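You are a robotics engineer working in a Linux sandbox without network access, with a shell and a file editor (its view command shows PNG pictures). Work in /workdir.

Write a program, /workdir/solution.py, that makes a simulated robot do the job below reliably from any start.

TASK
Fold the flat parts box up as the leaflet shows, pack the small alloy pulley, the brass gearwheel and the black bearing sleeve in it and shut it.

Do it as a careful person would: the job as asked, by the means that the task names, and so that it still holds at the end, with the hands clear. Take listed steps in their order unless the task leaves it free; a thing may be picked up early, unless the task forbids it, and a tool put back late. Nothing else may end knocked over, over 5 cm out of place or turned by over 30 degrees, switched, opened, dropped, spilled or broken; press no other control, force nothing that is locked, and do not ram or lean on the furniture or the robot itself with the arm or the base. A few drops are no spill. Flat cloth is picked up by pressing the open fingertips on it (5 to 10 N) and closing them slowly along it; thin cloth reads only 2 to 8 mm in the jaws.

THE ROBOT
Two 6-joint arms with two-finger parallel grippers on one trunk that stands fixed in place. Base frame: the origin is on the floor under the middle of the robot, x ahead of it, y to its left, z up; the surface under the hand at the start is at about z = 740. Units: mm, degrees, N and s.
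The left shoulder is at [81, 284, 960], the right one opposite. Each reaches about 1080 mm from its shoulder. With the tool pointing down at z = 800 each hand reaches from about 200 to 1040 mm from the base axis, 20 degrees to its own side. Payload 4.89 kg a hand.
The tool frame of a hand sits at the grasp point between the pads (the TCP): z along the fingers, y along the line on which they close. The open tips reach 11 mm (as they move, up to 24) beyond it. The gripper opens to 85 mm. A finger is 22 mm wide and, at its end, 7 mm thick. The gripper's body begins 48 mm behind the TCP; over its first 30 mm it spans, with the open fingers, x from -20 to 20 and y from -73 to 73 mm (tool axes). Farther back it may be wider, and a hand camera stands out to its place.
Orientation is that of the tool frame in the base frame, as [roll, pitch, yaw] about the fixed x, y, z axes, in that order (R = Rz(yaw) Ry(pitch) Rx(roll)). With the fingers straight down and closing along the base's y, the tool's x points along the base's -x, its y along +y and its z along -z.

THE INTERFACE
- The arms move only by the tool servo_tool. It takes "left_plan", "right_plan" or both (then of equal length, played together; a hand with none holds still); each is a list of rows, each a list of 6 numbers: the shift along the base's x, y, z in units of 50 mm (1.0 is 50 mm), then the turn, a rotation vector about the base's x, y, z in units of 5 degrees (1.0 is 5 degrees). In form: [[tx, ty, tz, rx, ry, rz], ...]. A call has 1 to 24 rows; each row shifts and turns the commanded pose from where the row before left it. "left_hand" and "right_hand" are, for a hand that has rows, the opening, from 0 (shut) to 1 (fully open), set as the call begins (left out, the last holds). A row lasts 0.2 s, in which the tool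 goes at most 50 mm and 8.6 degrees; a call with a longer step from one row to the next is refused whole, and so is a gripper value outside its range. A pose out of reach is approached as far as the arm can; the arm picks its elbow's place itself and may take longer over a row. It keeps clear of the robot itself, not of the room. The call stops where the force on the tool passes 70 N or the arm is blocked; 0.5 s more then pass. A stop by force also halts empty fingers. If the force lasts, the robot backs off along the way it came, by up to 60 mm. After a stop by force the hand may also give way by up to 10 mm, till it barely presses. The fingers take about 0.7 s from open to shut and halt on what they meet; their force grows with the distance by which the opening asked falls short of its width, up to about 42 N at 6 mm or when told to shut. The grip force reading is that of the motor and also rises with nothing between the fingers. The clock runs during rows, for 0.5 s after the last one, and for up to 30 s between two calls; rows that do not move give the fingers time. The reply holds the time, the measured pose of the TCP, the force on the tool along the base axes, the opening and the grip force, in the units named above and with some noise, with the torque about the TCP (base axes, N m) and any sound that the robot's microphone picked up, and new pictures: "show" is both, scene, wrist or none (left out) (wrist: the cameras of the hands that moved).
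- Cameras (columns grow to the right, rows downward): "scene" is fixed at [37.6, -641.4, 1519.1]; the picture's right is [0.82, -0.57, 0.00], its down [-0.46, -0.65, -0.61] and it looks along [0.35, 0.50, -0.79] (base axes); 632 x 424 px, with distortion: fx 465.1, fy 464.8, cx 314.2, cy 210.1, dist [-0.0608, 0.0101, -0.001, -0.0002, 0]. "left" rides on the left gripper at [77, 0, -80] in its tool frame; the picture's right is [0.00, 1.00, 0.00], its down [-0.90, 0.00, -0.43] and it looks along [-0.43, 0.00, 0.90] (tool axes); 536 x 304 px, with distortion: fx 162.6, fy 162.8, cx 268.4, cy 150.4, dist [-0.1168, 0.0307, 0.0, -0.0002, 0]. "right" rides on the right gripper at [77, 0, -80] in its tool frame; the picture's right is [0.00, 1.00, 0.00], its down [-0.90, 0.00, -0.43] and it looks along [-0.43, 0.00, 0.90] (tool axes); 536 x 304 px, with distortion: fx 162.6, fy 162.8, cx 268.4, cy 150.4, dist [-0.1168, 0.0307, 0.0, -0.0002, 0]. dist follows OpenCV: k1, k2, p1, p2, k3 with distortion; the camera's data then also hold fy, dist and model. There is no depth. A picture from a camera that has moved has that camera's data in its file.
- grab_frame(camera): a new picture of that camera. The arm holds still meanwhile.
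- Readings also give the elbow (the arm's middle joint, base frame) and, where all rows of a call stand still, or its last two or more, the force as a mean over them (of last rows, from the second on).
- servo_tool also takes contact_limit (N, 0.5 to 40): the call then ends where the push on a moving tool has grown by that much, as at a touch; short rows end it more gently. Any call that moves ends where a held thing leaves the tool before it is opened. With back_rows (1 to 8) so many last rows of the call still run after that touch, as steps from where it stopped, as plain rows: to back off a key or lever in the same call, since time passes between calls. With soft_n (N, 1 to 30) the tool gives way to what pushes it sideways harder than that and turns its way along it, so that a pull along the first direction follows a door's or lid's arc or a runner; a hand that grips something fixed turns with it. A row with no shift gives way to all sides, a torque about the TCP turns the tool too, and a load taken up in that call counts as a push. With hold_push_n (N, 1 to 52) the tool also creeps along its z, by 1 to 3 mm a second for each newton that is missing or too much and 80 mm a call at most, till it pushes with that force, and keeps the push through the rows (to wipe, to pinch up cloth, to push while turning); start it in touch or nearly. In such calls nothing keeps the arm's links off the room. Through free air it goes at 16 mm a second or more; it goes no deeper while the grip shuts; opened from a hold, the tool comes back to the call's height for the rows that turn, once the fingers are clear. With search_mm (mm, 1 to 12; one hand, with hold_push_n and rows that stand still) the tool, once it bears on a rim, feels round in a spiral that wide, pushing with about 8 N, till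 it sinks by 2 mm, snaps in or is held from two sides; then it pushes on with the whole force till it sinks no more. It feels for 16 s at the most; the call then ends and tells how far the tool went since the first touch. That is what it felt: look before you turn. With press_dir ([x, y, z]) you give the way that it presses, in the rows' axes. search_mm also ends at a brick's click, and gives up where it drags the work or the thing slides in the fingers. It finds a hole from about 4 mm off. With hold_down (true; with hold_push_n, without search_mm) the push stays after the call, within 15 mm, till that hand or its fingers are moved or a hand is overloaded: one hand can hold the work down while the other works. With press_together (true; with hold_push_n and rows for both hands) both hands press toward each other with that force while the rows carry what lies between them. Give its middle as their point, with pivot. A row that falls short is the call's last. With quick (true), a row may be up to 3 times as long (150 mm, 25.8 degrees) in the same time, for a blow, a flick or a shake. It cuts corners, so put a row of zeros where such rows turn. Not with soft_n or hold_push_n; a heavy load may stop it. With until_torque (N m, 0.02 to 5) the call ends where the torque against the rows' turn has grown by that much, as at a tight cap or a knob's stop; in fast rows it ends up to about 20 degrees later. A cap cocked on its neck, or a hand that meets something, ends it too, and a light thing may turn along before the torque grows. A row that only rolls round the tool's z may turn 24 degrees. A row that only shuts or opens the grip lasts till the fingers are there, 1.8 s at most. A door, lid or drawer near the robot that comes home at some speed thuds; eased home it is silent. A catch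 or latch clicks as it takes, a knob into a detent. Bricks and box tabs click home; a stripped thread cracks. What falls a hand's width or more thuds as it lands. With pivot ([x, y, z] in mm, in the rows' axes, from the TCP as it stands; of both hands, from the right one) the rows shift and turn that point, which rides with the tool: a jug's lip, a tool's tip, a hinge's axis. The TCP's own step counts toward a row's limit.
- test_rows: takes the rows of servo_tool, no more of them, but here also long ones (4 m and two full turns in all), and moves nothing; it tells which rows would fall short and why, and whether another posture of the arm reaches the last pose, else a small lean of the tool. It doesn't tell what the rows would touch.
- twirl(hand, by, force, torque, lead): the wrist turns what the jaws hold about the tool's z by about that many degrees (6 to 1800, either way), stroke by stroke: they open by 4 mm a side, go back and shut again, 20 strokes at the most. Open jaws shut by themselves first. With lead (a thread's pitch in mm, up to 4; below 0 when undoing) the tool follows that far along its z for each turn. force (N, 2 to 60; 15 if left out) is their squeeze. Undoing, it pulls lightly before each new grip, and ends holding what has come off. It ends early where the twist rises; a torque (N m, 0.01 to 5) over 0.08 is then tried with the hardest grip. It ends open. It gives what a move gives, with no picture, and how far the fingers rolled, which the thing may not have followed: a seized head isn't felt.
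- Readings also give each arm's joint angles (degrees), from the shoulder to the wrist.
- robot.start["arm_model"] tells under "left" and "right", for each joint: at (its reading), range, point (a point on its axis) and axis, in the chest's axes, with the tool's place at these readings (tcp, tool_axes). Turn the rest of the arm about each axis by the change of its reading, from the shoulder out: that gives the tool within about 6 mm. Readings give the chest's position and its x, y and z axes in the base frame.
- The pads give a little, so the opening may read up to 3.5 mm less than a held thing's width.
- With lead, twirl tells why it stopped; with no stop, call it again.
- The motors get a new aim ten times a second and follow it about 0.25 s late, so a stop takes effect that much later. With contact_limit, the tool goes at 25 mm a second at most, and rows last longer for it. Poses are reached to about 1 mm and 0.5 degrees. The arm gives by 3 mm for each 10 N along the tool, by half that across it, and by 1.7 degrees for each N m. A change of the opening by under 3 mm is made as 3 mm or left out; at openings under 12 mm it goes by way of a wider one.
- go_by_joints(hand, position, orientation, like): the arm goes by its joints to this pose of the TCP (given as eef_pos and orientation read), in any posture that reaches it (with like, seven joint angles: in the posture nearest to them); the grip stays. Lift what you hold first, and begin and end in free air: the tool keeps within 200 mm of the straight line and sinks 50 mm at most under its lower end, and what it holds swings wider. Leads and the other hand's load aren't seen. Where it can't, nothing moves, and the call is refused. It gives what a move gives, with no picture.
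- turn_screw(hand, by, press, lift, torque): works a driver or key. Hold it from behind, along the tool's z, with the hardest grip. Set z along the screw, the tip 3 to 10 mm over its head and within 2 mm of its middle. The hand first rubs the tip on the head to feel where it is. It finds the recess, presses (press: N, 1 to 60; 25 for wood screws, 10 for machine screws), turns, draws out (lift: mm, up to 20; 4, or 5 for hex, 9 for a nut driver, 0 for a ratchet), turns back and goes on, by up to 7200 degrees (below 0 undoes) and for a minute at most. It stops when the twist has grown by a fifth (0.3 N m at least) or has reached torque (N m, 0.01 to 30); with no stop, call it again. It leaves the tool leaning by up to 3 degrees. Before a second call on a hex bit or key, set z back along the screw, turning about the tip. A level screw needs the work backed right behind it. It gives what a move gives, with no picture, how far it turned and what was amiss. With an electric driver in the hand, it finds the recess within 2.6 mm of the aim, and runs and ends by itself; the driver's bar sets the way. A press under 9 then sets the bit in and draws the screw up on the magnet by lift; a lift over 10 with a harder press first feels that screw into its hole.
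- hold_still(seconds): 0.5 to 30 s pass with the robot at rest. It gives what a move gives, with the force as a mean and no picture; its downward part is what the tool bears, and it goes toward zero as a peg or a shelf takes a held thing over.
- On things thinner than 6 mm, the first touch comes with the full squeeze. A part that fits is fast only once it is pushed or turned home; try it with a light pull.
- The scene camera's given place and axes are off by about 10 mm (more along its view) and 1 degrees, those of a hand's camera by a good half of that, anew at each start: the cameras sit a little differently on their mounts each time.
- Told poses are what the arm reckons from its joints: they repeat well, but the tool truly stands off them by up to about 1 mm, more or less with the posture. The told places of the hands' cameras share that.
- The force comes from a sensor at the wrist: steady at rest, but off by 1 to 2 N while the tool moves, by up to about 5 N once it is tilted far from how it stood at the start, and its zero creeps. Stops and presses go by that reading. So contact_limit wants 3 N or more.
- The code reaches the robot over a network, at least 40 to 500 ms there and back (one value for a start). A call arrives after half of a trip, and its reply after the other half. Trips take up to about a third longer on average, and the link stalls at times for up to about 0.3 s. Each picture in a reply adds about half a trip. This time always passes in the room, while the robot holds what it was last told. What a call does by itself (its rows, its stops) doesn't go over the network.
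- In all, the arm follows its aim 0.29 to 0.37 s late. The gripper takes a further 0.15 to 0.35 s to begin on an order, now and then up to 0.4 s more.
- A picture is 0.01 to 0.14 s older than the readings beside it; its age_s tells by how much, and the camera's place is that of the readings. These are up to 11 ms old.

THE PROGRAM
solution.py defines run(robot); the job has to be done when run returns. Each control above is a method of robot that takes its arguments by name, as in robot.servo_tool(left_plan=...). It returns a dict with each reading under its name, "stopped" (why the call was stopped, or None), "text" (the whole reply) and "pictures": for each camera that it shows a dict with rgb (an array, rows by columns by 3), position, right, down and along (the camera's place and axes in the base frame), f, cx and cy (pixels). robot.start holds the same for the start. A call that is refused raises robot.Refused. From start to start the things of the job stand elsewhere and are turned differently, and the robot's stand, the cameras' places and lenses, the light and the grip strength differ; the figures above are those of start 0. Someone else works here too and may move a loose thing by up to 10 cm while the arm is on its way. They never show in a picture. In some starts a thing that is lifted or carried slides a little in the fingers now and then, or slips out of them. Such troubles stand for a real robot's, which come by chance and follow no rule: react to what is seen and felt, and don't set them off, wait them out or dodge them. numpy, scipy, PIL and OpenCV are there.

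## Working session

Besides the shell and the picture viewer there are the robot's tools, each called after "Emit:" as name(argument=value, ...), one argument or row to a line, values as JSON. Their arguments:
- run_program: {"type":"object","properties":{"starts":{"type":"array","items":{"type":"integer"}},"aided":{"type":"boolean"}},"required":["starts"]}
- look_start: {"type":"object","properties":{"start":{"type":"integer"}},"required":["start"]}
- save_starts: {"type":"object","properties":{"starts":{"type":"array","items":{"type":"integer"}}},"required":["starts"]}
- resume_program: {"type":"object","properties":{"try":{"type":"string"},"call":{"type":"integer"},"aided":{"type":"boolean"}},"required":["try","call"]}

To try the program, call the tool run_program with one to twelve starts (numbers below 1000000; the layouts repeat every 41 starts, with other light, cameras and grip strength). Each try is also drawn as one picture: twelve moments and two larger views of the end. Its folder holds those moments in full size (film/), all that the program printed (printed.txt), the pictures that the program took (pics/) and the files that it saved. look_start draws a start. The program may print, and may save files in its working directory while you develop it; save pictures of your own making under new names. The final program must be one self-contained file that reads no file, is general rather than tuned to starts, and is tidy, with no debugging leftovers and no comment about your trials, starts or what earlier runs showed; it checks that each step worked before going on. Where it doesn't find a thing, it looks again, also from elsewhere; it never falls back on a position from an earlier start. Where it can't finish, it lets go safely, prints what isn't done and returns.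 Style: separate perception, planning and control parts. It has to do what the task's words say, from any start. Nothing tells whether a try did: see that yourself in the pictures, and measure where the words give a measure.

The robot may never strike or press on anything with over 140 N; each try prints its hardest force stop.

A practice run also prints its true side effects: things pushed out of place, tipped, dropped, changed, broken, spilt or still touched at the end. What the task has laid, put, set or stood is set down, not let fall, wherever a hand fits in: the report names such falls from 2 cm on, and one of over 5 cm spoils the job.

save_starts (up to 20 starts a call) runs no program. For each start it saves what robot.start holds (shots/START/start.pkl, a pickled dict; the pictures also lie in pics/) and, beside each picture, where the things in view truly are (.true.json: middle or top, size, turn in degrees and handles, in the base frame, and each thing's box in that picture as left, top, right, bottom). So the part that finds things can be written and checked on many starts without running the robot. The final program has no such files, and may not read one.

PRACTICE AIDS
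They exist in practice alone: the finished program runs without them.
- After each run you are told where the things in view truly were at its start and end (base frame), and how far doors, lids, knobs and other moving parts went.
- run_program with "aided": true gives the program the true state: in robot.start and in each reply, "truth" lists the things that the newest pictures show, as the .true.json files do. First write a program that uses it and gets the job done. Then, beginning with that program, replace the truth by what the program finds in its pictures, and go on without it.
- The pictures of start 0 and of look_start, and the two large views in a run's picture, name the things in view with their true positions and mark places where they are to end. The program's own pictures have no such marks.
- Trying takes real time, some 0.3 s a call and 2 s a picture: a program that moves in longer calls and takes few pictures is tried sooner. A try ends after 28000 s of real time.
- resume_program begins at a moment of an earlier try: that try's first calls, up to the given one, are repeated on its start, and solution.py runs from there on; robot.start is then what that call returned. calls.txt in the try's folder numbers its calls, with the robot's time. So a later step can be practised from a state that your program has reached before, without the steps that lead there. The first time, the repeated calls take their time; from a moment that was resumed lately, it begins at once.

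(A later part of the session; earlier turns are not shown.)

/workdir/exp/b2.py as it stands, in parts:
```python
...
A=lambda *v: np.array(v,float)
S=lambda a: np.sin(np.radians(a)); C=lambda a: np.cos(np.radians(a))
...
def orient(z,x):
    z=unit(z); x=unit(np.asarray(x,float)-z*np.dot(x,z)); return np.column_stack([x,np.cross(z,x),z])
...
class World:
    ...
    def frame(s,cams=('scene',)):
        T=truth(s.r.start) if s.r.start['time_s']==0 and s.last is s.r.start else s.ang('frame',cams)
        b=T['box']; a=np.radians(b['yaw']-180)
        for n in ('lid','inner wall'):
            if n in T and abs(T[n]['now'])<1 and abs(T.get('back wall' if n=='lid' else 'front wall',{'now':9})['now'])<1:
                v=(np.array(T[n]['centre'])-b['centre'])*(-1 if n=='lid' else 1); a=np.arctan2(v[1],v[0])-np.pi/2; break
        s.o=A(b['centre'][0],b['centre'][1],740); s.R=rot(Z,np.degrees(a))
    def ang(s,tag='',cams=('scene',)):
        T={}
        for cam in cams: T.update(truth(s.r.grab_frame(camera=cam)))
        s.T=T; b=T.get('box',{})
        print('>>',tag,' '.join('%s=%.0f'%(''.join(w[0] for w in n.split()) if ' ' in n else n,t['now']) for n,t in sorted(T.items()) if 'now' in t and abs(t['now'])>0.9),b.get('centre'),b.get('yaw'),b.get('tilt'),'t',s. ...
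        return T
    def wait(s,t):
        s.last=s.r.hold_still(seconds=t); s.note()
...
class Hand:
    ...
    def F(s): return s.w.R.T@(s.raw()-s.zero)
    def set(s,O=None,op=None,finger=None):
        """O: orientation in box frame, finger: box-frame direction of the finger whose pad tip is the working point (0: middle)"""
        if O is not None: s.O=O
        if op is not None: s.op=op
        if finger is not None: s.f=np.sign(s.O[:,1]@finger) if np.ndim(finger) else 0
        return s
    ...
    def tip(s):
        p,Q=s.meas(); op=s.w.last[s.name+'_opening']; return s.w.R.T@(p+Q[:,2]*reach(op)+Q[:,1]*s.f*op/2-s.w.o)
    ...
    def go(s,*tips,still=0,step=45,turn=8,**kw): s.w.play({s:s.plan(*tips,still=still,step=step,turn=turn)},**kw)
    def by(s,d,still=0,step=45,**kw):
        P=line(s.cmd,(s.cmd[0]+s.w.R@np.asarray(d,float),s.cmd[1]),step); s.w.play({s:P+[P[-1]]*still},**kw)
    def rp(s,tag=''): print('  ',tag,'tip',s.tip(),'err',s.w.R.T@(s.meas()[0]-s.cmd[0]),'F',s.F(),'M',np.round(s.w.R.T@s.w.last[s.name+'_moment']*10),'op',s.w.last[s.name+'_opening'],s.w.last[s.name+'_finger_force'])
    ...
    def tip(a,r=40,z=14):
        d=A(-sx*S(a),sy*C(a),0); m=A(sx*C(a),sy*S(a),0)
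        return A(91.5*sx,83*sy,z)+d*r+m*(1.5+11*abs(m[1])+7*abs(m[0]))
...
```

```bash
cd /workdir && ls && ls exp runs
```

```text
exp
kin.py
last.sh
lib.py
mont.py
pics
runs
shots
solution.py
start0
summ.py
t1.py
v
exp:
b2.py
base.py
e1.py
e2.py
e3.py
e4.py
e5.py
e6.py
e7.py
f1.py
f2.py
f3.py
f4.py
f5.py

runs:
004_start2
005_start2
006_start2
007_start2
008_start2
009_start2
010_start2
011_start2
012_start2
013_start2
014_start2
015_start2
016_start2
017_start1
018_start1
019_start1
020_start1
021_start1
022_start1
023_start1
024_start1
025_start1
026_start1
027_start1
028_start1
029_start1
030_start1
```

```bash
cd /workdir && cat exp/b2.py && echo ------------- && cat exp/f2.py && echo ------------- && cat exp/f5.py
```

```text
import numpy as np, cv2
from scipy.spatial.transform import Rotation as Rot
np.set_printoptions(precision=1,suppress=True,linewidth=200)
X,Y,Z=np.eye(3)
A=lambda *v: np.array(v,float)
S=lambda a: np.sin(np.radians(a)); C=lambda a: np.cos(np.radians(a))
def unit(v): v=np.asarray(v,float); return v/np.linalg.norm(v)
def rot(axis,deg): return Rot.from_rotvec(unit(axis)*np.radians(deg)).as_matrix()
def orient(z,x):
    z=unit(z); x=unit(np.asarray(x,float)-z*np.dot(x,z)); return np.column_stack([x,np.cross(z,x),z])
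def reach(op): return np.interp(op,[0,20,42.8,60,72,85.2],[24,23.8,22.2,19,15.8,11])
def truth(d): return {t['name'].replace('flat parts box ','').replace('flat parts box','box'):t for t in d['truth']}
class Quit(Exception): pass
def run(robot):
    w=World(robot)
    try: main(w,w.L,w.Rt)
    except Quit: w.ang('quit',('left','right'))
class World:
    def __init__(s,robot):
        s.r=robot; s.last=robot.start; s.L=Hand(s,'left'); s.Rt=Hand(s,'right'); s.T={}
    def frame(s,cams=('scene',)):
        T=truth(s.r.start) if s.r.start['time_s']==0 and s.last is s.r.start else s.ang('frame',cams)
        b=T['box']; a=np.radians(b['yaw']-180)
        for n in ('lid','inner wall'):
            if n in T and abs(T[n]['now'])<1 and abs(T.get('back wall' if n=='lid' else 'front wall',{'now':9})['now'])<1:
                v=(np.array(T[n]['centre'])-b['centre'])*(-1 if n=='lid' else 1); a=np.arctan2(v[1],v[0])-np.pi/2; break
        s.o=A(b['centre'][0],b['centre'][1],740); s.R=rot(Z,np.degrees(a))
    def ang(s,tag='',cams=('scene',)):
        T={}
        for cam in cams: T.update(truth(s.r.grab_frame(camera=cam)))
        s.T=T; b=T.get('box',{})
        print('>>',tag,' '.join('%s=%.0f'%(''.join(w[0] for w in n.split()) if ' ' in n else n,t['now']) for n,t in sorted(T.items()) if 'now' in t and abs(t['now'])>0.9),b.get('centre'),b.get('yaw'),b.get('tilt'),'t',s.last['time_s'])
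        return T
    def wait(s,t):
        s.last=s.r.hold_still(seconds=t); s.note()
    def note(s):
        extra=[l for l in s.last['text'].split('\n') if not l.startswith(('time_s','left_','right_','chest','left joints','right joints','pictures'))]
        if extra: print('TEXT',extra)
    def play(s,paths,**kw):
        n=max(len(p) for p in paths.values())
        paths={h:list(p)+[p[-1]]*(n-len(p)) for h,p in paths.items()}
        for i in range(0,n,24):
            a=dict(kw)
            for h,p in paths.items():
                a[h.name+'_plan']=h.rows(p[i:i+24]); a[h.name+'_hand']=min(1,h.op/85)
            s.last=s.r.servo_tool(**a)
            for h,p in paths.items(): h.cmd=p[i:i+24][-1]
            if s.last['stopped']:
                if 'as was asked' not in s.last['stopped']: print('STOP',s.last['stopped'])
                if 'its limit' in s.last['stopped']: raise Quit
                for h in paths: h.sync()
                break
            s.note()
            for h in paths:
                if np.linalg.norm(h.meas()[0]-h.cmd[0])>24: print('SHORT',h.name,h.meas()[0],h.cmd[0]); raise Quit
def line(a,b,step=45,turn=8):
    (p,R),(q,Q)=a,b; v=Rot.from_matrix(Q@R.T).as_rotvec()
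    n=max(1,int(np.ceil(max(np.linalg.norm(q-p)/step,np.degrees(np.linalg.norm(v))/turn))))
    return [(p+(q-p)*k/n,Rot.from_rotvec(v*k/n).as_matrix()@R) for k in range(1,n+1)]
class Hand:
    def __init__(s,w,name):
        s.w=w; s.name=name; s.sync(); s.op=min(85,w.last[name+'_opening']); s.zero=np.zeros(3); s.O=None; s.f=0
        if s.op<6: s.op=0
    def meas(s): return np.array(s.w.last[s.name+'_eef_pos'],float),Rot.from_euler('xyz',s.w.last[s.name+'_orientation'],degrees=True).as_matrix()
    def sync(s): s.cmd=s.meas()
    def rows(s,poses):
        p,R=s.cmd; out=[]
        for q,Q in poses:
            out.append([float(x) for x in np.r_[(q-p)/50,np.degrees(Rot.from_matrix(Q@R.T).as_rotvec())/5]]); p,R=q,Q
        return out
    def raw(s): return np.array(s.w.last.get(s.name+'_mean force',s.w.last[s.name+'_ft_force']))
    def tare(s): s.zero=s.raw()
    def F(s): return s.w.R.T@(s.raw()-s.zero)
    def set(s,O=None,op=None,finger=None):
        """O: orientation in box frame, finger: box-frame direction of the finger whose pad tip is the working point (0: middle)"""
        if O is not None: s.O=O
        if op is not None: s.op=op
        if finger is not None: s.f=np.sign(s.O[:,1]@finger) if np.ndim(finger) else 0
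        return s
    def pose(s,tip,O=None):
        Q=s.w.R@(s.O if O is None else O)
        return s.w.o+s.w.R@np.asarray(tip,float)-Q[:,2]*reach(s.op)-Q[:,1]*s.f*s.op/2,Q
    def tip(s):
        p,Q=s.meas(); op=s.w.last[s.name+'_opening']; return s.w.R.T@(p+Q[:,2]*reach(op)+Q[:,1]*s.f*op/2-s.w.o)
    def plan(s,*tips,still=0,step=45,turn=8):
        P=[]; cur=s.cmd
        for t in tips:
            q=s.pose(*t) if len(t)==2 else s.pose(t); P+=line(cur,q,step,turn); cur=q
        return P+[cur]*still
    def go(s,*tips,still=0,step=45,turn=8,**kw): s.w.play({s:s.plan(*tips,still=still,step=step,turn=turn)},**kw)
    def by(s,d,still=0,step=45,**kw):
        P=line(s.cmd,(s.cmd[0]+s.w.R@np.asarray(d,float),s.cmd[1]),step); s.w.play({s:P+[P[-1]]*still},**kw)
    def rp(s,tag=''): print('  ',tag,'tip',s.tip(),'err',s.w.R.T@(s.meas()[0]-s.cmd[0]),'F',s.F(),'M',np.round(s.w.R.T@s.w.last[s.name+'_moment']*10),'op',s.w.last[s.name+'_opening'],s.w.last[s.name+'_finger_force'])
    def press(s,f):
        s.tare(); s.by((0,0,-20),step=3,contact_limit=3); s.by((0,0,-f/2.9*0.5),still=3)
        for k in range(7):
            e=s.F()-A(0,0,f)
            if np.linalg.norm(e[:2])<2 and abs(e[2])<3: break
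            s.by((e[0]/5,e[1]/5,np.clip(e[2]/2.8,-5,5)),still=3)
        s.rp('press%d'%k)
def edge_lift(h,O,e,L,cam,N,top,op=85,gap=8):
    """O hinge point, e outward direction, L panel length"""
    h.set(orient(-Z*C(3)-e*S(3),cam),op,e)
    P=lambda r,z: O+e*r+Z*z
    h.go(P(L+gap,75),P(L+gap,6),still=3); h.sync(); h.tare()
    h.go(P(L+gap,-2.2),step=3,still=3); z0=-2.2+max(0,h.F()[2]-1.2)/3; h.rp('table')
    h.go(P(L+gap,z0),P(L-4,z0),step=2,still=3); h.rp('edge'); r0=(h.tip()-O)@e
    r=r0-N/2.9; h.go(P(r,z0),still=3); h.rp('load')
    h.go(*[P(r*C(a),z0+(r+2)*S(a)) for a in np.linspace(0,top,14)[1:]],still=8); h.rp('top')
    return P,r0
def side(w,h,sx):
    e=X*sx
    P,r0=edge_lift(h,A(91.5*sx,45,0),e,53.5,Y,16,50)
    tips=[P(52*C(a)+1.5*S(a),max(3,1.5+53.5*S(a)-16)) for a in np.arange(20,91,10)]+[P(38*C(a)+1.5*S(a),1.5+38*S(a)-1.5*C(a)) for a in np.linspace(98,150,7)]
    h.go(P(62,42),P(62,3),*tips,still=3); h.rp('over'); w.wait(3)
    h.go(*tips[::-1][:9:2],P(35,40),P(35,90))
def ear(w,h,sx,sy,top=135):
    h.set(orient(-Z,Y*sy),0,0)
    def tip(a,r=40,z=14):
        d=A(-sx*S(a),sy*C(a),0); m=A(sx*C(a),sy*S(a),0)
        return A(91.5*sx,83*sy,z)+d*r+m*(1.5+11*abs(m[1])+7*abs(m[0]))
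    h.go(tip(0,z=90)+X*sx*25,still=2); h.go(tip(0)+X*sx*25,*[tip(a) for a in np.linspace(0,top,12)],still=10); h.rp('ear')
    h.go(*[tip(a) for a in np.linspace(top,60,6)],tip(60,z=90))
def lean(g,cam=-X): return orient(-Z*C(g)-Y*S(g),cam)
def side(w,h,sx):
    e=X*sx
    P0,r0=edge_lift(h,A(91.5*sx,25,0),e,53.5,Y,18,50)
    d=r0-53.5
    P=lambda r,z: P0(r,z)+Y*15
    h.go(P0(62+d,44)); h.set(lean(10,Y),0,0); h.go(P(68+d,40),still=3)
    def T(a,r=42):
        if a<=90: return P(d+53.5*C(a)+1.5*S(a)+4.5,max(5,1.5+53.5*S(a)-12))
        return P(d+r*C(a)+1.5*S(a)+4.5,3.4+r*S(a)-1.5*C(a))
    h.go(P(66+d,5),*[T(a) for a in list(range(20,141,12))+[148,156,163]],still=2); h.rp('over'); w.wait(5)
    h.go(*[T(a) for a in range(150,69,-20)],P(25,90))
def ear(w,h,sx,sy,top=144):
    h.set(orient(-Z,Y*sy),0,0)
    def tip(a,r=42,z=13,g=15):
        d=A(-sx*S(a),sy*C(a),0); m=A(sx*C(a),sy*S(a),0)
        return A(91.5*sx,83*sy,z)+d*r+m*(1.5+11*abs(m[1])+5*abs(m[0])),orient(-Z*C(g)-m*S(g),Y*sy)
    p,O=tip(0); p=p+X*sx*38
    h.go((p+Z*80,O),(p,O),*[tip(a) for a in np.linspace(0,top,12)],still=2); h.rp('ear'); w.ang('ear',(h.name,)); w.wait(2)
    h.go(*[tip(a) for a in np.linspace(top,60,5)[1:]],tip(60,z=90))
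-------------
def main(w,L,R):
    w.frame(); h=L
    R.set(orient((0,S(35),-C(35)),-Y),0,0); L.set(orient(-Z,Y),85,0)
    w.play({R:R.plan((0,-15,150),(0,-15,18),still=3),L:L.plan((-100,150,200))}); R.press(47)
    for sx in (-1,1): side(w,L,sx); w.ang('side',('left',))
    for sx in (1,-1): ear(w,L,sx,1)
    L.set(orient(-Z,-X),85,0); L.go((0,160,120)); w.ang('ears',('left',)); w.wait(0.5)
    P,r0=edge_lift(L,A(0,142.5,0),Y,54.5,-X,17,62)
    h.go(P(64,52)); h.set(lean(0),0,0); h.go(P(72,40),still=3); 
    Q=lambda y,z: A(0,y,z)
    h.go(Q(208,5),Q(195,8),Q(180,24),Q(165,44),Q(141,62),Q(122,74),Q(95,81),Q(84,81),Q(75,79),step=10,still=10); h.rp(); w.ang('wall up',('left',))
    for y,z in ((69,69),(65,58),(64,48),(66,40),(70,34)):
        h.go(Q(y,z),step=8,still=2); h.rp((y,z)); w.ang('',('left',))
        if h.F()[2]>20: break
    w.wait(3)
    h.go(Q(58,50),Q(66,78),Q(90,115),step=20); w.ang('released',('left',)); w.wait(0.5)
-------------
def main(w,L,R):
    w.frame(); h=L; h.tare()
    Q=lambda y,z: A(0,y,z)
    h.set(lean(45),85,Y)
    h.go(Q(175,100),Q(150,45),Q(130,27),still=2); h.sync(); h.tare()
    h.go(*[Q(86.6+36*C(a)+1.5*S(a),1.5+36*S(a)-1.5*C(a)) for a in (45,55,65,75,82,87)],still=2); h.rp('up'); w.ang('up',('left',))
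    for g,z,op in ((38,35,43),(25,33,35),(12,30,27),(0,26,18),(0,22,12)):
        h.set(lean(g),op); h.go(Q(89.3,z),turn=4,step=6,still=2); h.rp(op); w.ang('',('left',))
    w.wait(0.5)
    h.set(op=7,finger=0); h.go(Q(83.3,20),still=3); h.rp(); w.ang('',('left',))
    h.set(op=0); h.go(Q(83.3,20),still=3); h.rp(); w.ang('',('left',))
    w.wait(0.5)
    h.go(Q(83.3,15),step=1,still=3); h.rp(); w.ang('',('left',))
    h.set(op=40); h.go(Q(83.3,20),still=4); h.go(Q(83.3,110)); h.rp(); w.ang('',('left',))
    w.wait(0.5)
```

```bash
cd /workdir && cat lib.py && echo ------- && cat kin.py && echo ------- && cat t1.py && cat last.sh && cat mont.py
```

```text
import numpy as np, cv2, json, pickle
def project(cam,P):
    P=np.asarray(P,float); d=P-np.asarray(cam['position'])
    z=d@np.asarray(cam['along']); x=d@np.asarray(cam['right'])/z; y=d@np.asarray(cam['down'])/z
    k1,k2,p1,p2,k3=cam['dist']; r2=x*x+y*y; g=1+k1*r2+k2*r2*r2+k3*r2**3
    xd=x*g+2*p1*x*y+p2*(r2+2*x*x); yd=y*g+p1*(r2+2*y*y)+2*p2*x*y
    u=cam['f']*xd+cam['cx']; v=cam['fy']*yd+cam['cy']
    u=np.where(z>1,u,-1e4); 
    return np.stack([u,v],-1)
def rectify(cam,o,ex,ey,xr,yr,s=1.0,rgb=None):
    xs=np.arange(xr[0],xr[1],1/s); ys=np.arange(yr[0],yr[1],1/s)
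    X,Y=np.meshgrid(xs,ys); P=np.asarray(o)+X[...,None]*np.asarray(ex)+Y[...,None]*np.asarray(ey)
    uv=project(cam,P).astype(np.float32)
    return cv2.remap(cam['rgb'] if rgb is None else rgb,uv[...,0],uv[...,1],cv2.INTER_CUBIC)
def start(s): return pickle.load(open(f'/workdir/shots/{s}/start.pkl','rb'))
def things(s):
    th={}
    for c in ['scene','left','right']:
        for t in json.load(open(f'/workdir/shots/{s}/pics/000_{c}.true.json'))['things']: th[t['name']]=t
    return th
def loadpic(path):
    c=json.load(open(path.replace('.png','.json'))); c['rgb']=cv2.imread(path)[...,::-1].copy(); return c
def save(p,rgb): cv2.imwrite(p,np.ascontiguousarray(rgb[...,::-1]))
-------
import numpy as np, lib
from scipy.spatial.transform import Rotation as Rot
M=lib.start(1)['arm_model']; CH=np.array([0,0,960.])
J=[0,1,3,4,5,6]
def frames(h,q):
    m=M[h]; R=np.eye(3); t=np.zeros(3); out=[]
    for j,a in zip(J,q):
        ax=np.array(m['axis'][j]); p=np.array(m['point'][j])+CH
        Q=Rot.from_rotvec(ax/np.linalg.norm(ax)*np.radians(a-m['at'][j])).as_matrix()
        out.append((R@p+t,R@ax))
        t=R@(p-Q@p)+t; R=R@Q
    return out,R@(np.array(m['tcp'])+CH)+t,R@np.array(m['tool_axes']).T
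def home(h): return np.array([M[h]['at'][j] for j in J])
def ik(h,p,R,q=None):
    q=home(h) if q is None else np.array(q,float)
    for i in range(200):
        f,a,Q=frames(h,q); e=np.r_[(p-a)/300,Rot.from_matrix(R@Q.T).as_rotvec()]
        if np.linalg.norm(e)<1e-4: return q,True
        Jm=np.array([np.r_[np.cross(ax,a-o)/300,ax] for o,ax in f]).T
        d=np.linalg.solve(Jm.T@Jm+1e-4*np.eye(6),Jm.T@e); d*=min(1,0.2/np.abs(d).max()); q=q+np.degrees(d)
    return q,False
def inrange(h,q): return min(min(a-M[h]['range'][j][0],M[h]['range'][j][1]-a) for j,a in zip(J,q))
def caps(h,q,op=0):
    f,p,R=frames(h,q); P=[o for o,a in f]; x,y,z=R.T
    side=(P[1]-P[0]); side/=np.linalg.norm(side)
    up_end=P[2]+side*((P[1]-P[2])@side)
    wc=p-z*242; u=(wc-P[4])/np.linalg.norm(wc-P[4])
    w=45+op*0.2
    return {'base':(P[0]-[0,0,160],P[0],65),'shoulder':(P[0],P[1]+side*10,62),'upper':(P[1],up_end,52),'elbow':(up_end+side*10,P[2],62),'fore':(P[2],P[3],43),
      'w1':(P[3],P[4]+side*12,43),'w2':(P[4],wc+u*12,43),'w3':(wc-z*12,p-z*142,42),'palm':(p-z*142,p-z*85,42),
      'link':(p-z*60-y*(w-15),p-z*60+y*(w-15),22),'f1':(p-z*45+y*(op/2+8),p+y*(op/2+3)+z*10,11),'f2':(p-z*45-y*(op/2+8),p-y*(op/2+3)+z*10,11),'cam':(p-z*90+x*77-y*8,p-z*90+x*77+y*8,26)}
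def seg(a,b,c,d):
    t=np.linspace(0,1,25)[:,None]; P=a+(b-a)*t; v=d-c; s=np.clip((P-c)@v/(v@v+1e-9),0,1)[:,None]
    return np.linalg.norm(P-c-s*v,axis=1).min()
def gap(A,B):
    return min((seg(np.array(a[0]),a[1],np.array(b[0]),b[1])-a[2]-b[2],m,n) for m,a in A.items() for n,b in B.items())
def selfgap(A):
    return gap({k:A[k] for k in('palm','link','cam','w3','f1','f2')},{k:A[k] for k in('base','shoulder','upper','elbow','fore')})
-------
import sys; sys.path.insert(0,'exp')
from b2 import *; import kin
def pose(o,yaw,tip,R,op):
    B=rot(Z,yaw); Q=B@R; return np.r_[o,740]+B@np.array(tip,float)-Q[:,2]*reach(op),Q
T=lambda a: np.tan(np.radians(a))
for xl,gl,xr,gr,gy in ((-40,0,50,0,15),(-30,10,45,10,15),(-30,0,45,10,20),(0,15,55,10,20),(0,0,60,15,20),(40,0,-50,0,15),(30,-10,-45,-10,15),(0,-15,-55,-10,20),(0,0,-60,-15,20)):
  print(xl,gl,xr,gr,gy,end=': ')
  for o,yaw in (((430,-211),0),((430,-100),0),((430,-150),-15),((430,-150),20),((520,-150),20)):
        r=((xr,81,55),orient((-T(gr),T(gy),-1),-Y),0); l=((xl,83,22),orient((T(gl),0,-1),-X),10)
        qr,a=kin.ik('right',*pose(o,yaw,*r)); ql,b=kin.ik('left',*pose(o,yaw,*l))
        A_,B_=kin.caps('right',qr,r[2]),kin.caps('left',ql,l[2]); g=kin.gap(A_,B_)
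        print('%.0f %s-%s'%g,end='; ')
  print()
#!/bin/bash
d=$(ls -d /workdir/runs/* | sort | tail -${1:-1} | head -1); echo $d; grep -v "^STOP stopped in row [0-9]* (.* hand): the force on the tool changed" $d/printed.txt
import sys,cv2,numpy as np,glob
def mont(files,out,cols=3,scale=1.0,crop=None):
    ims=[]
    for f in files:
        im=cv2.imread(f)
        if crop: im=im[crop[1]:crop[3],crop[0]:crop[2]]
        im=cv2.resize(im,None,fx=scale,fy=scale,interpolation=cv2.INTER_CUBIC)
        cv2.putText(im,f.split('/')[-1],(4,14),0,0.5,(0,255,255),1); ims.append(im)
    h=max(i.shape[0] for i in ims); w=max(i.shape[1] for i in ims)
    ims=[np.pad(i,((0,h-i.shape[0]),(0,w-i.shape[1]),(0,0))) for i in ims]
    while len(ims)%cols: ims.append(np.zeros_like(ims[0]))
    cv2.imwrite(out,np.vstack([np.hstack(ims[i:i+cols]) for i in range(0,len(ims),cols)]))
if __name__=='__main__':
    mont(sys.argv[3:],'/workdir/v/m.png',int(sys.argv[1]),float(sys.argv[2]))
```

View /workdir/start0/pics/000_scene.png

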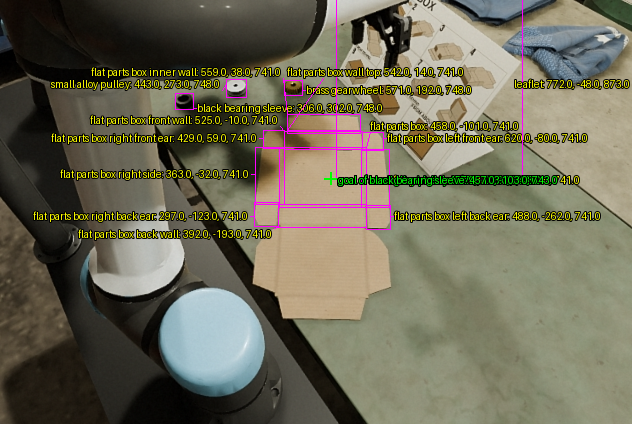

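```bash
cd /workdir && ./last.sh && ls runs/030_start1 runs/030_start1/film runs/030_start1/pics | head -80; tail -30 runs/030_start1/calls.txt | cut -c1-200
```

```text
/workdir/runs/030_start1
>> frame fw=52 iw=59 lbe=-31 lfe=85 ls=87 rbe=-33 rfe=85 rs=87 wt=28 [431.0, -211.0, 741.0] 179.0 0 t 142.7
   up tip [ 0.1 91.2 37.6] err [0.  1.1 0.2] F [ 0.9  3.2 -0.4] M [-1.  1. -1.] op 85.1 0.2
>> up fw=83 iw=59 lbe=-31 lfe=89 ls=86 rbe=-33 rfe=89 rs=86 wt=28 [431.0, -211.0, 741.0] 179.0 0 t 148.7
   43 tip [-0.1 90.  35.2] err [-0.1  0.4  0.3] F [-0.2  2.   1.4] M [-1. -0. -0.] op 43.6 0.7
>>  fw=85 iw=63 lbe=-31 lfe=89 ls=86 rbe=-33 rfe=89 rs=86 wt=30 [431.0, -211.0, 741.0] 179.0 0 t 151.1
   35 tip [-0.3 89.4 33.1] err [-0.2  0.6 -0. ] F [0.7 1.8 1.6] M [-2.  0. -0.] op 34.0 0.4
>>  fw=86 iw=80 lbe=-31 lfe=89 ls=86 rbe=-33 rfe=89 rs=86 wt=39 [431.0, -211.0, 741.0] 179.0 0 t 153.4
   27 tip [ 0.4 89.9 30.4] err [0.6 0.2 0.5] F [-0.2 -0.7  2.9] M [-1.  0.  0.] op 28.1 0.5
>>  fw=88 iw=95 lbe=-31 lfe=89 ls=86 rbe=-33 rfe=89 rs=86 wt=46 [431.0, -211.0, 741.0] 179.0 0 t 156.4
STOP stopped in row 5 (left hand): the held thing left the tool; the commanded pose is now the measured one
   18 tip [ 1.4 88.2 27.9] err [0. 0. 0.] F [-0.6 -3.   5.5] M [-1.  1. -0.] op 19.1 3.3
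>>  fw=89 iw=110 lbe=-31 lfe=90 ls=87 rbe=-33 rfe=90 rs=87 wt=50 [431.0, -211.0, 741.0] 179.0 0 t 159.1
STOP stopped in row 4 (left hand): the held thing left the tool; the commanded pose is now the measured one
   12 tip [ 0.5 87.8 25.2] err [0. 0. 0.] F [2.7 0.2 8.3] M [-0.  1.  0.] op 10.9 6.4
>>  fw=90 iw=121 lbe=-31 lfe=90 ls=88 rbe=-33 rfe=90 rs=88 wt=55 [431.0, -211.0, 741.0] 179.0 0 t 161.2
    tip [ 0.8 83.5 24.5] err [0.7 0.2 4.5] F [-0.4  0.8  9.4] M [0. 1. 0.] op 9.2 10.0
>>  fw=90 iw=120 lbe=-31 lfe=90 ls=88 rbe=-33 rfe=90 rs=88 wt=59 [431.0, -211.0, 741.0] 179.0 0 t 164.4
    tip [ 0.8 83.5 24.4] err [0.7 0.2 4.3] F [-0.3  0.7  9.2] M [-0.  1.  0.] op 9.2 10.3
>>  fw=90 iw=119 lbe=-31 lfe=90 ls=88 rbe=-33 rfe=90 rs=88 wt=60 [431.0, -211.0, 741.0] 179.0 0 t 171.2
    tip [ 0.9 83.3 21.6] err [0.9 0.  6.5] F [-0.5  2.2 13.9] M [ 1.  3. -0.] op 9.2 27.7
>>  fw=90 iw=119 lbe=-31 lfe=90 ls=88 rbe=-33 rfe=90 rs=88 wt=61 [431.0, -211.0, 741.0] 179.0 0 t 175.3
    tip [  0.6  83.4 110.4] err [0.5 0.1 0.4] F [-0.6  0.1  0.5] M [-0.  0. -0.] op 39.9 0.1
>>  fw=52 iw=70 lbe=-31 lfe=86 ls=88 rbe=-33 rfe=86 rs=88 wt=34 [432.0, -203.0, 741.0] 179.0 0 t 178.7
runs/030_start1:
calls.txt
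film
film.png
pics
printed.txt
solution.py

runs/030_start1/film:
00_0s.png
01_13s.png
02_35s.png
03_47s.png
04_66s.png
05_79s.png
06_95s.png
07_109s.png
08_129s.png
09_143s.png
10_171s.png
11_180s.png

runs/030_start1/pics:
086_scene.json
086_scene.png
089_left.json
089_left.png
092_left.json
092_left.png
094_left.json
094_left.png
096_left.json
096_left.png
099_left.json
099_left.png
101_left.json
101_left.png
104_left.json
104_left.png
107_left.json
107_left.png
110_left.json
110_left.png
113_left.json
113_left.png
60 139.1 s hold_still
61 141.2 s servo_tool
62 141.4 s grab_frame
63 142.7 s hold_still
64 143.0 s grab_frame
65 146.2 s servo_tool
66 148.7 s servo_tool
67 148.9 s grab_frame
68 151.1 s servo_tool
69 151.3 s grab_frame
70 153.4 s servo_tool
71 153.7 s grab_frame
72 156.4 s servo_tool
73 156.7 s grab_frame
74 159.1 s servo_tool
75 159.3 s grab_frame
76 161.2 s servo_tool
77 161.4 s grab_frame
78 162.8 s hold_still
79 164.4 s servo_tool
80 164.6 s grab_frame
81 171.2 s servo_tool
82 171.4 s grab_frame
83 172.8 s hold_still
84 175.3 s servo_tool
85 175.5 s grab_frame
86 177.5 s servo_tool
87 178.7 s servo_tool
88 179.0 s grab_frame
89 180.3 s hold_still
```

```bash
cd /workdir && python3 mont.py 2 1.0 runs/030_start1/film/09_143s.png runs/030_start1/film/10_171s.png runs/030_start1/pics/107_left.png runs/030_start1/pics/113_left.png
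```

```text
(no output)
```

View /workdir/v/m.png

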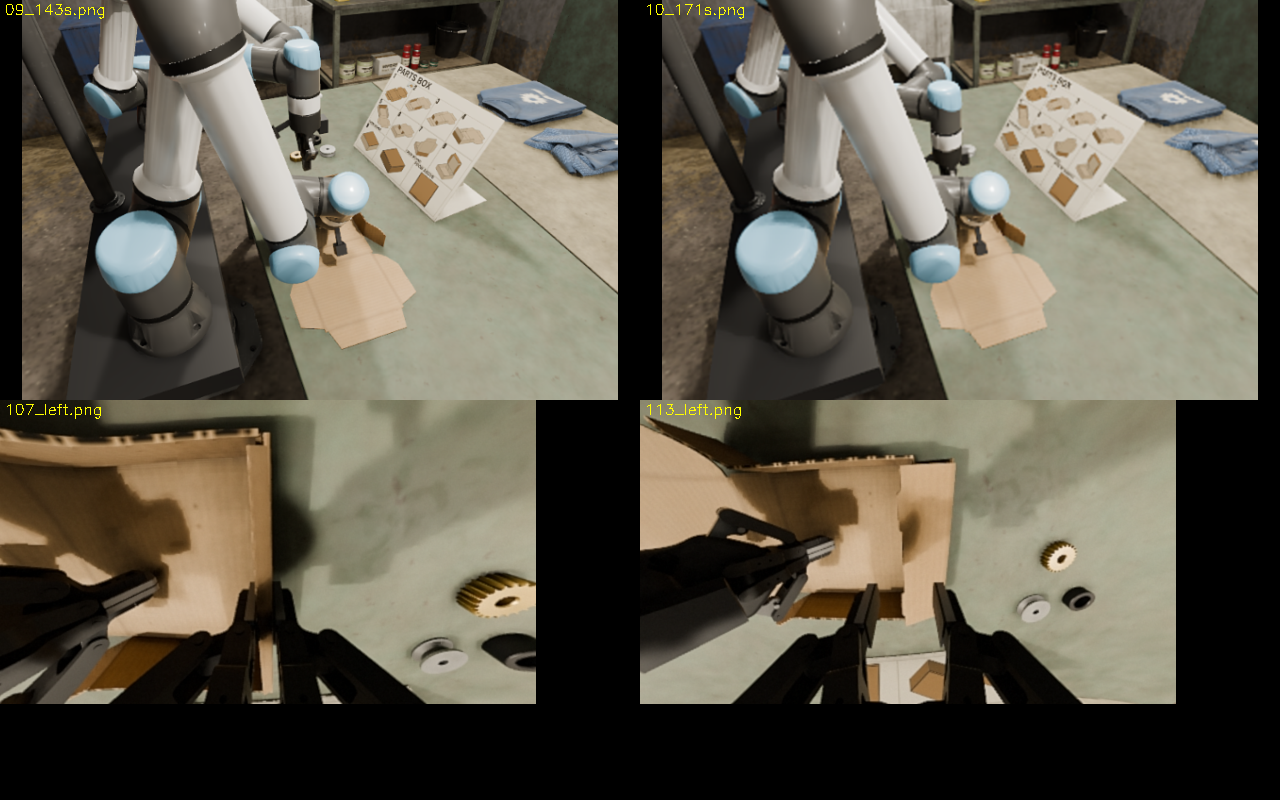

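```bash
cd /workdir && cat > exp/f6.py <<'EOF'
def main(w,L,R):
    w.frame(); h=L; h.op=12; h.zero=np.zeros(3)
    LX=lambda g: orient((-S(g),0,-C(g)),-X)
    h.set(LX(0),12,0)
    h.go(A(0,83.3,27),still=2); h.rp()
    h.set(LX(40)); h.go(A(-35,83.3,32),turn=4,still=3); h.rp(); w.ang('',('left',))
    for z in range(29,9,-3):
        h.go(A(-35,83.3,z),still=3); h.rp(z); w.ang('',('left',))
        if h.F()[2]>45: break
    w.wait(2); w.ang('',('left','right','scene'))
    h.set(op=40); h.by((0,0,0),still=4); h.by((30,0,90)); h.rp(); w.ang('',('left',))
    w.wait(0.5)
EOF
cat exp/b2.py exp/f6.py > solution.py
```

```text
(no output)
```

Emit:
resume_program(
  try="030_start1",
  call=78,
  aided=true,
)

```text
start 1: the program ran to its end; ended at 192 s after 26 calls; force stops 0; side effects: parts box is still touched; picture: runs/031_start1/film.png
truly, at the start (base frame, mm): flat parts box middle [430.0, -211.0, 741.0], turned 179.0 degrees; small alloy pulley middle [574.0, 94.0, 748.0], turned -22.0 degrees; flat parts box inside top [430.0, -212.0, 743.0], turned 179.0 degrees; brass gearwheel middle [469.0, 100.0, 748.0], turned 33.0 degrees; black bearing sleeve middle [558.0, 176.0, 748.0], turned -41.0 degrees; flat parts box left back ear middle [546.0, -326.0, 741.0], turned to 0.0 degrees (shut 90.0, open 0.0); flat parts box left side middle [549.0, -213.0, 741.0], turned to 0.0 degrees (shut 90.0, open 0.0); leaflet middle [789.0, -98.0, 873.0], turned -84.0 degrees; flat parts box left lid wing middle [533.0, -438.0, 741.0], turned to 0.0 degrees (shut 90.0, open 0.0); flat parts box back wall middle [428.0, -324.0, 741.0], turned to -0.0 degrees (shut 90.0, open 0.0); flat parts box left front ear middle [551.0, -101.0,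 741.0], turned to -0.0 degrees (shut 90.0, open 0.0); flat parts box lid middle [426.0, -432.0, 741.0], turned to 0.0 degrees (shut 90.0, open 0.0); flat parts box front wall middle [433.0, -97.0, 741.0], turned to -0.0 degrees (shut 90.0, open 0.0); flat parts box wall top middle [434.0, -67.0, 741.0], turned to -0.0 degrees (shut 90.0, open 0.0); flat parts box inner wall middle [434.0, -38.0, 741.0], turned to -0.0 degrees (shut 90.0, open 0.0); flat parts box right back ear middle [310.0, -321.0, 741.0], turned to 0.0 degrees (shut 90.0, open 0.0)
truly, at the end (base frame, mm): flat parts box middle [407.0, -197.0, 741.0], turned 177.0 degrees; small alloy pulley middle [574.0, 94.0, 748.0], turned -22.0 degrees; flat parts box inside top [407.0, -198.0, 743.0], turned 177.0 degrees; brass gearwheel middle [469.0, 100.0, 748.0], turned 33.0 degrees; black bearing sleeve middle [558.0, 176.0, 748.0], turned -41.0 degrees; flat parts box inner wall middle [411.0, -100.0, 801.0], turned to 71.7 degrees (shut 90.0, open 0.0); flat parts box left side middle [499.0, -201.0, 768.0], turned to 87.9 degrees (shut 90.0, open 0.0); flat parts box back wall middle [402.0, -310.0, 742.0], turned to 0.0 degrees (shut 90.0, open 0.0); flat parts box left front ear middle [474.0, -114.0, 769.0], turned to 85.7 degrees (shut 90.0, open 0.0); flat parts box left back ear middle [509.0, -310.0, 767.0], turned to -31.2 degrees (shut 90.0, open 0.0); flat parts box front wall middle [412.0, -94.0, 762.0], turned to 51.9 degrees (shut 90.0, open 0.0); flat parts box right side middle [314.0, -192.0, 768.0], turned to 87.9 degrees (shut 90.0, open 0.0); flat parts box right front ear middle [348.0, -108.0, 769.0], turned to 85.7 degrees (shut 90.0, open 0.0); flat parts box right back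 ear middle [294.0, -299.0, 767.0], turned to -32.7 degrees (shut 90.0, open 0.0); flat parts box lid middle [397.0, -418.0, 742.0], turned to -0.0 degrees (shut 90.0, open 0.0); flat parts box left lid wing middle [504.0, -426.0, 742.0], turned to 0.1 degrees (shut 90.0, open 0.0)
truly, parts that move: flat parts box left back ear turns from 90 (shut) to 0 (open) degrees: 0 at the start, -31.2 to 0 on the way, -31.2 at the end; flat parts box left side turns from 90 (shut) to 0 (open) degrees: 0 at the start, 0 to 87.9 on the way, 87.9 at the end; flat parts box left lid wing turns from 90 (shut) to 0 (open) degrees: 0 at the start, 0 to 0.1 on the way, 0.1 at the end; flat parts box back wall turns from 90 (shut) to 0 (open) degrees: -0 at the start, -0 to 0.5 on the way, 0 at the end; flat parts box left front ear turns from 90 (shut) to 0 (open) degrees: -0 at the start, -0 to 89.9 on the way, 85.7 at the end; flat parts box lid turns from 90 (shut) to 0 (open) degrees: 0 at the start, -0.3 to 0 on the way, -0 at the end; flat parts box front wall turns from 90 (shut) to 0 (open) degrees: -0 at the start, -0 to 90.5 on the way, 51.9 at the end; flat parts box wall top turns from 90 (shut) to 0 (open) degrees: -0 at the start, -0 to 56 on the way, 31.4 at the end
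>> frame fw=90 iw=121 lbe=-31 lfe=90 ls=88 rbe=-33 rfe=90 rs=88 [431.0, -211.0, 742.0] 179.0 0 t 162.8
    tip [-0.  82.7 26.7] err [-0.2 -0.5 -0.3] F [ 1.9 -0.7 -1.9] M [-0.  1.  0.] op 10.9 6.0
    tip [-34.9  82.3  32.3] err [-0.  -0.9  0.3] F [ 1.1 -1.3 -0.2] M [ 1.  1. -1.] op 12.9 4.3
>>  fw=90 iw=120 lbe=-31 lfe=90 ls=88 rbe=-33 rfe=90 rs=88 wt=52 [401.0, -210.0, 741.0] -179.0 0 t 168.6
   29 tip [-34.6  82.1  30.9] err [ 0.3 -1.1  1.9] F [0.2 0.2 4.1] M [ 1.  2. -1.] op 12.9 3.5
>>  fw=90 iw=121 lbe=-31 lfe=90 ls=88 rbe=-33 rfe=90 rs=88 wt=52 [401.0, -210.0, 741.0] -179.0 0 t 170.6
STOP stopped in row 3 (left hand): the held thing left the tool; the commanded pose is now the measured one
   26 tip [-34.5  82.2  27.1] err [0. 0. 0.] F [0.9 0.1 4.1] M [ 0.  2. -1.] op 12.9 3.7
>>  fw=90 iw=121 lbe=-31 lfe=90 ls=88 rbe=-33 rfe=90 rs=88 wt=53 [401.0, -210.0, 741.0] -179.0 0 t 172.4
   23 tip [-35.   82.9  24.5] err [-0.  -0.3  1.5] F [ 1.5 -2.4  3. ] M [ 0.  2. -1.] op 11.9 2.4
>>  fw=90 iw=120 lbe=-31 lfe=90 ls=88 rbe=-33 rfe=90 rs=88 wt=54 [401.0, -210.0, 741.0] -179.0 0 t 174.4
   20 tip [-34.7  83.1  21.4] err [ 0.3 -0.1  1.4] F [ 0.4 -0.4  3.9] M [ 1.  1. -1.] op 12.5 3.5
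>>  fw=90 iw=120 lbe=-31 lfe=90 ls=88 rbe=-33 rfe=90 rs=88 wt=54 [401.0, -209.0, 741.0] -179.0 0 t 176.4
   17 tip [-34.5  83.1  18.1] err [ 0.4 -0.   1.2] F [ 1.6 -0.6  3.2] M [ 0.  1. -1.] op 12.5 3.0
>>  fw=90 iw=120 lbe=-31 lfe=90 ls=88 rbe=-33 rfe=90 rs=88 wt=55 [401.0, -209.0, 741.0] -179.0 0 t 178.4
   14 tip [-34.4  83.2  14.8] err [ 0.6 -0.   0.8] F [ 0.5 -0.2  3.6] M [ 1.  1. -1.] op 12.5 2.8
>>  fw=90 iw=120 lbe=-31 lfe=90 ls=88 rbe=-33 rfe=90 rs=88 wt=55 [401.0, -209.0, 741.0] -179.0 0 t 180.4
   11 tip [-35.   83.4  12. ] err [-0.   0.2  1. ] F [ 1.1 -1.2  3. ] M [ 1.  1. -1.] op 11.9 3.4
>>  fw=90 iw=120 lbe=-31 lfe=90 ls=88 rbe=-33 rfe=90 rs=88 wt=56 [401.0, -209.0, 741.0] -179.0 0 t 182.4
>>  fw=90 iw=120 lbe=-31 lfe=90 ls=88 rbe=-33 rfe=90 rs=88 wt=56 [401.0, -209.0, 741.0] -179.0 0 t 185.4
    tip [ -3.7  83.6 102.6] err [0.3 0.5 0.5] F [ 0.6 -1.  -0.5] M [ 1.  1. -1.] op 39.9 0.0
>>  fw=52 iw=72 lbe=-31 lfe=86 ls=88 rbe=-33 rfe=86 rs=88 [407.0, -197.0, 741.0] 177.0 0 t 190.1
```

```bash
cd /workdir && tail -28 runs/031_start1/calls.txt | tr '\n' ';'; cat > exp/f6.py <<'EOF'
def main(w,L,R):
    w.frame(); h=L; h.op=12; h.zero=np.zeros(3)
    LX=lambda g: orient((-S(g),0,-C(g)),-X)
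    h.set(LX(40),12,0); h.rp(); x=h.tip()[0]
    h.set(LX(56)); h.go(A(x,83.3,30),turn=4,still=3); h.rp(); w.ang('',('left',))
    for z in range(27,5,-3):
        h.go(A(x,83.3,z),still=3); h.rp(z); w.ang('',('left',))
        if h.F()[2]>45: break
    w.wait(2); w.ang('',('left','right','scene'))
    h.set(op=40); h.by((0,0,0),still=4); h.by((30,0,90)); h.rp(); w.ang('',('left',))
    w.wait(0.5)
EOF
cat exp/b2.py exp/f6.py > solution.py
```

```text
77 161.4 s grab_frame;78 162.8 s hold_still;79 163.0 s grab_frame;80 164.5 s servo_tool;81 168.6 s servo_tool;82 168.8 s grab_frame;83 170.6 s servo_tool;84 170.8 s grab_frame;85 172.4 s servo_tool;86 172.6 s grab_frame;87 174.4 s servo_tool;88 174.7 s grab_frame;89 176.4 s servo_tool;90 176.6 s grab_frame;91 178.4 s servo_tool;92 178.6 s grab_frame;93 180.4 s servo_tool;94 180.6 s grab_frame;95 182.4 s servo_tool;96 182.6 s grab_frame;97 185.4 s hold_still;98 185.7 s grab_frame;99 186.0 s grab_frame;100 186.3 s grab_frame;101 188.7 s servo_tool;102 190.1 s servo_tool;103 190.3 s grab_frame;104 191.7 s hold_still;
```

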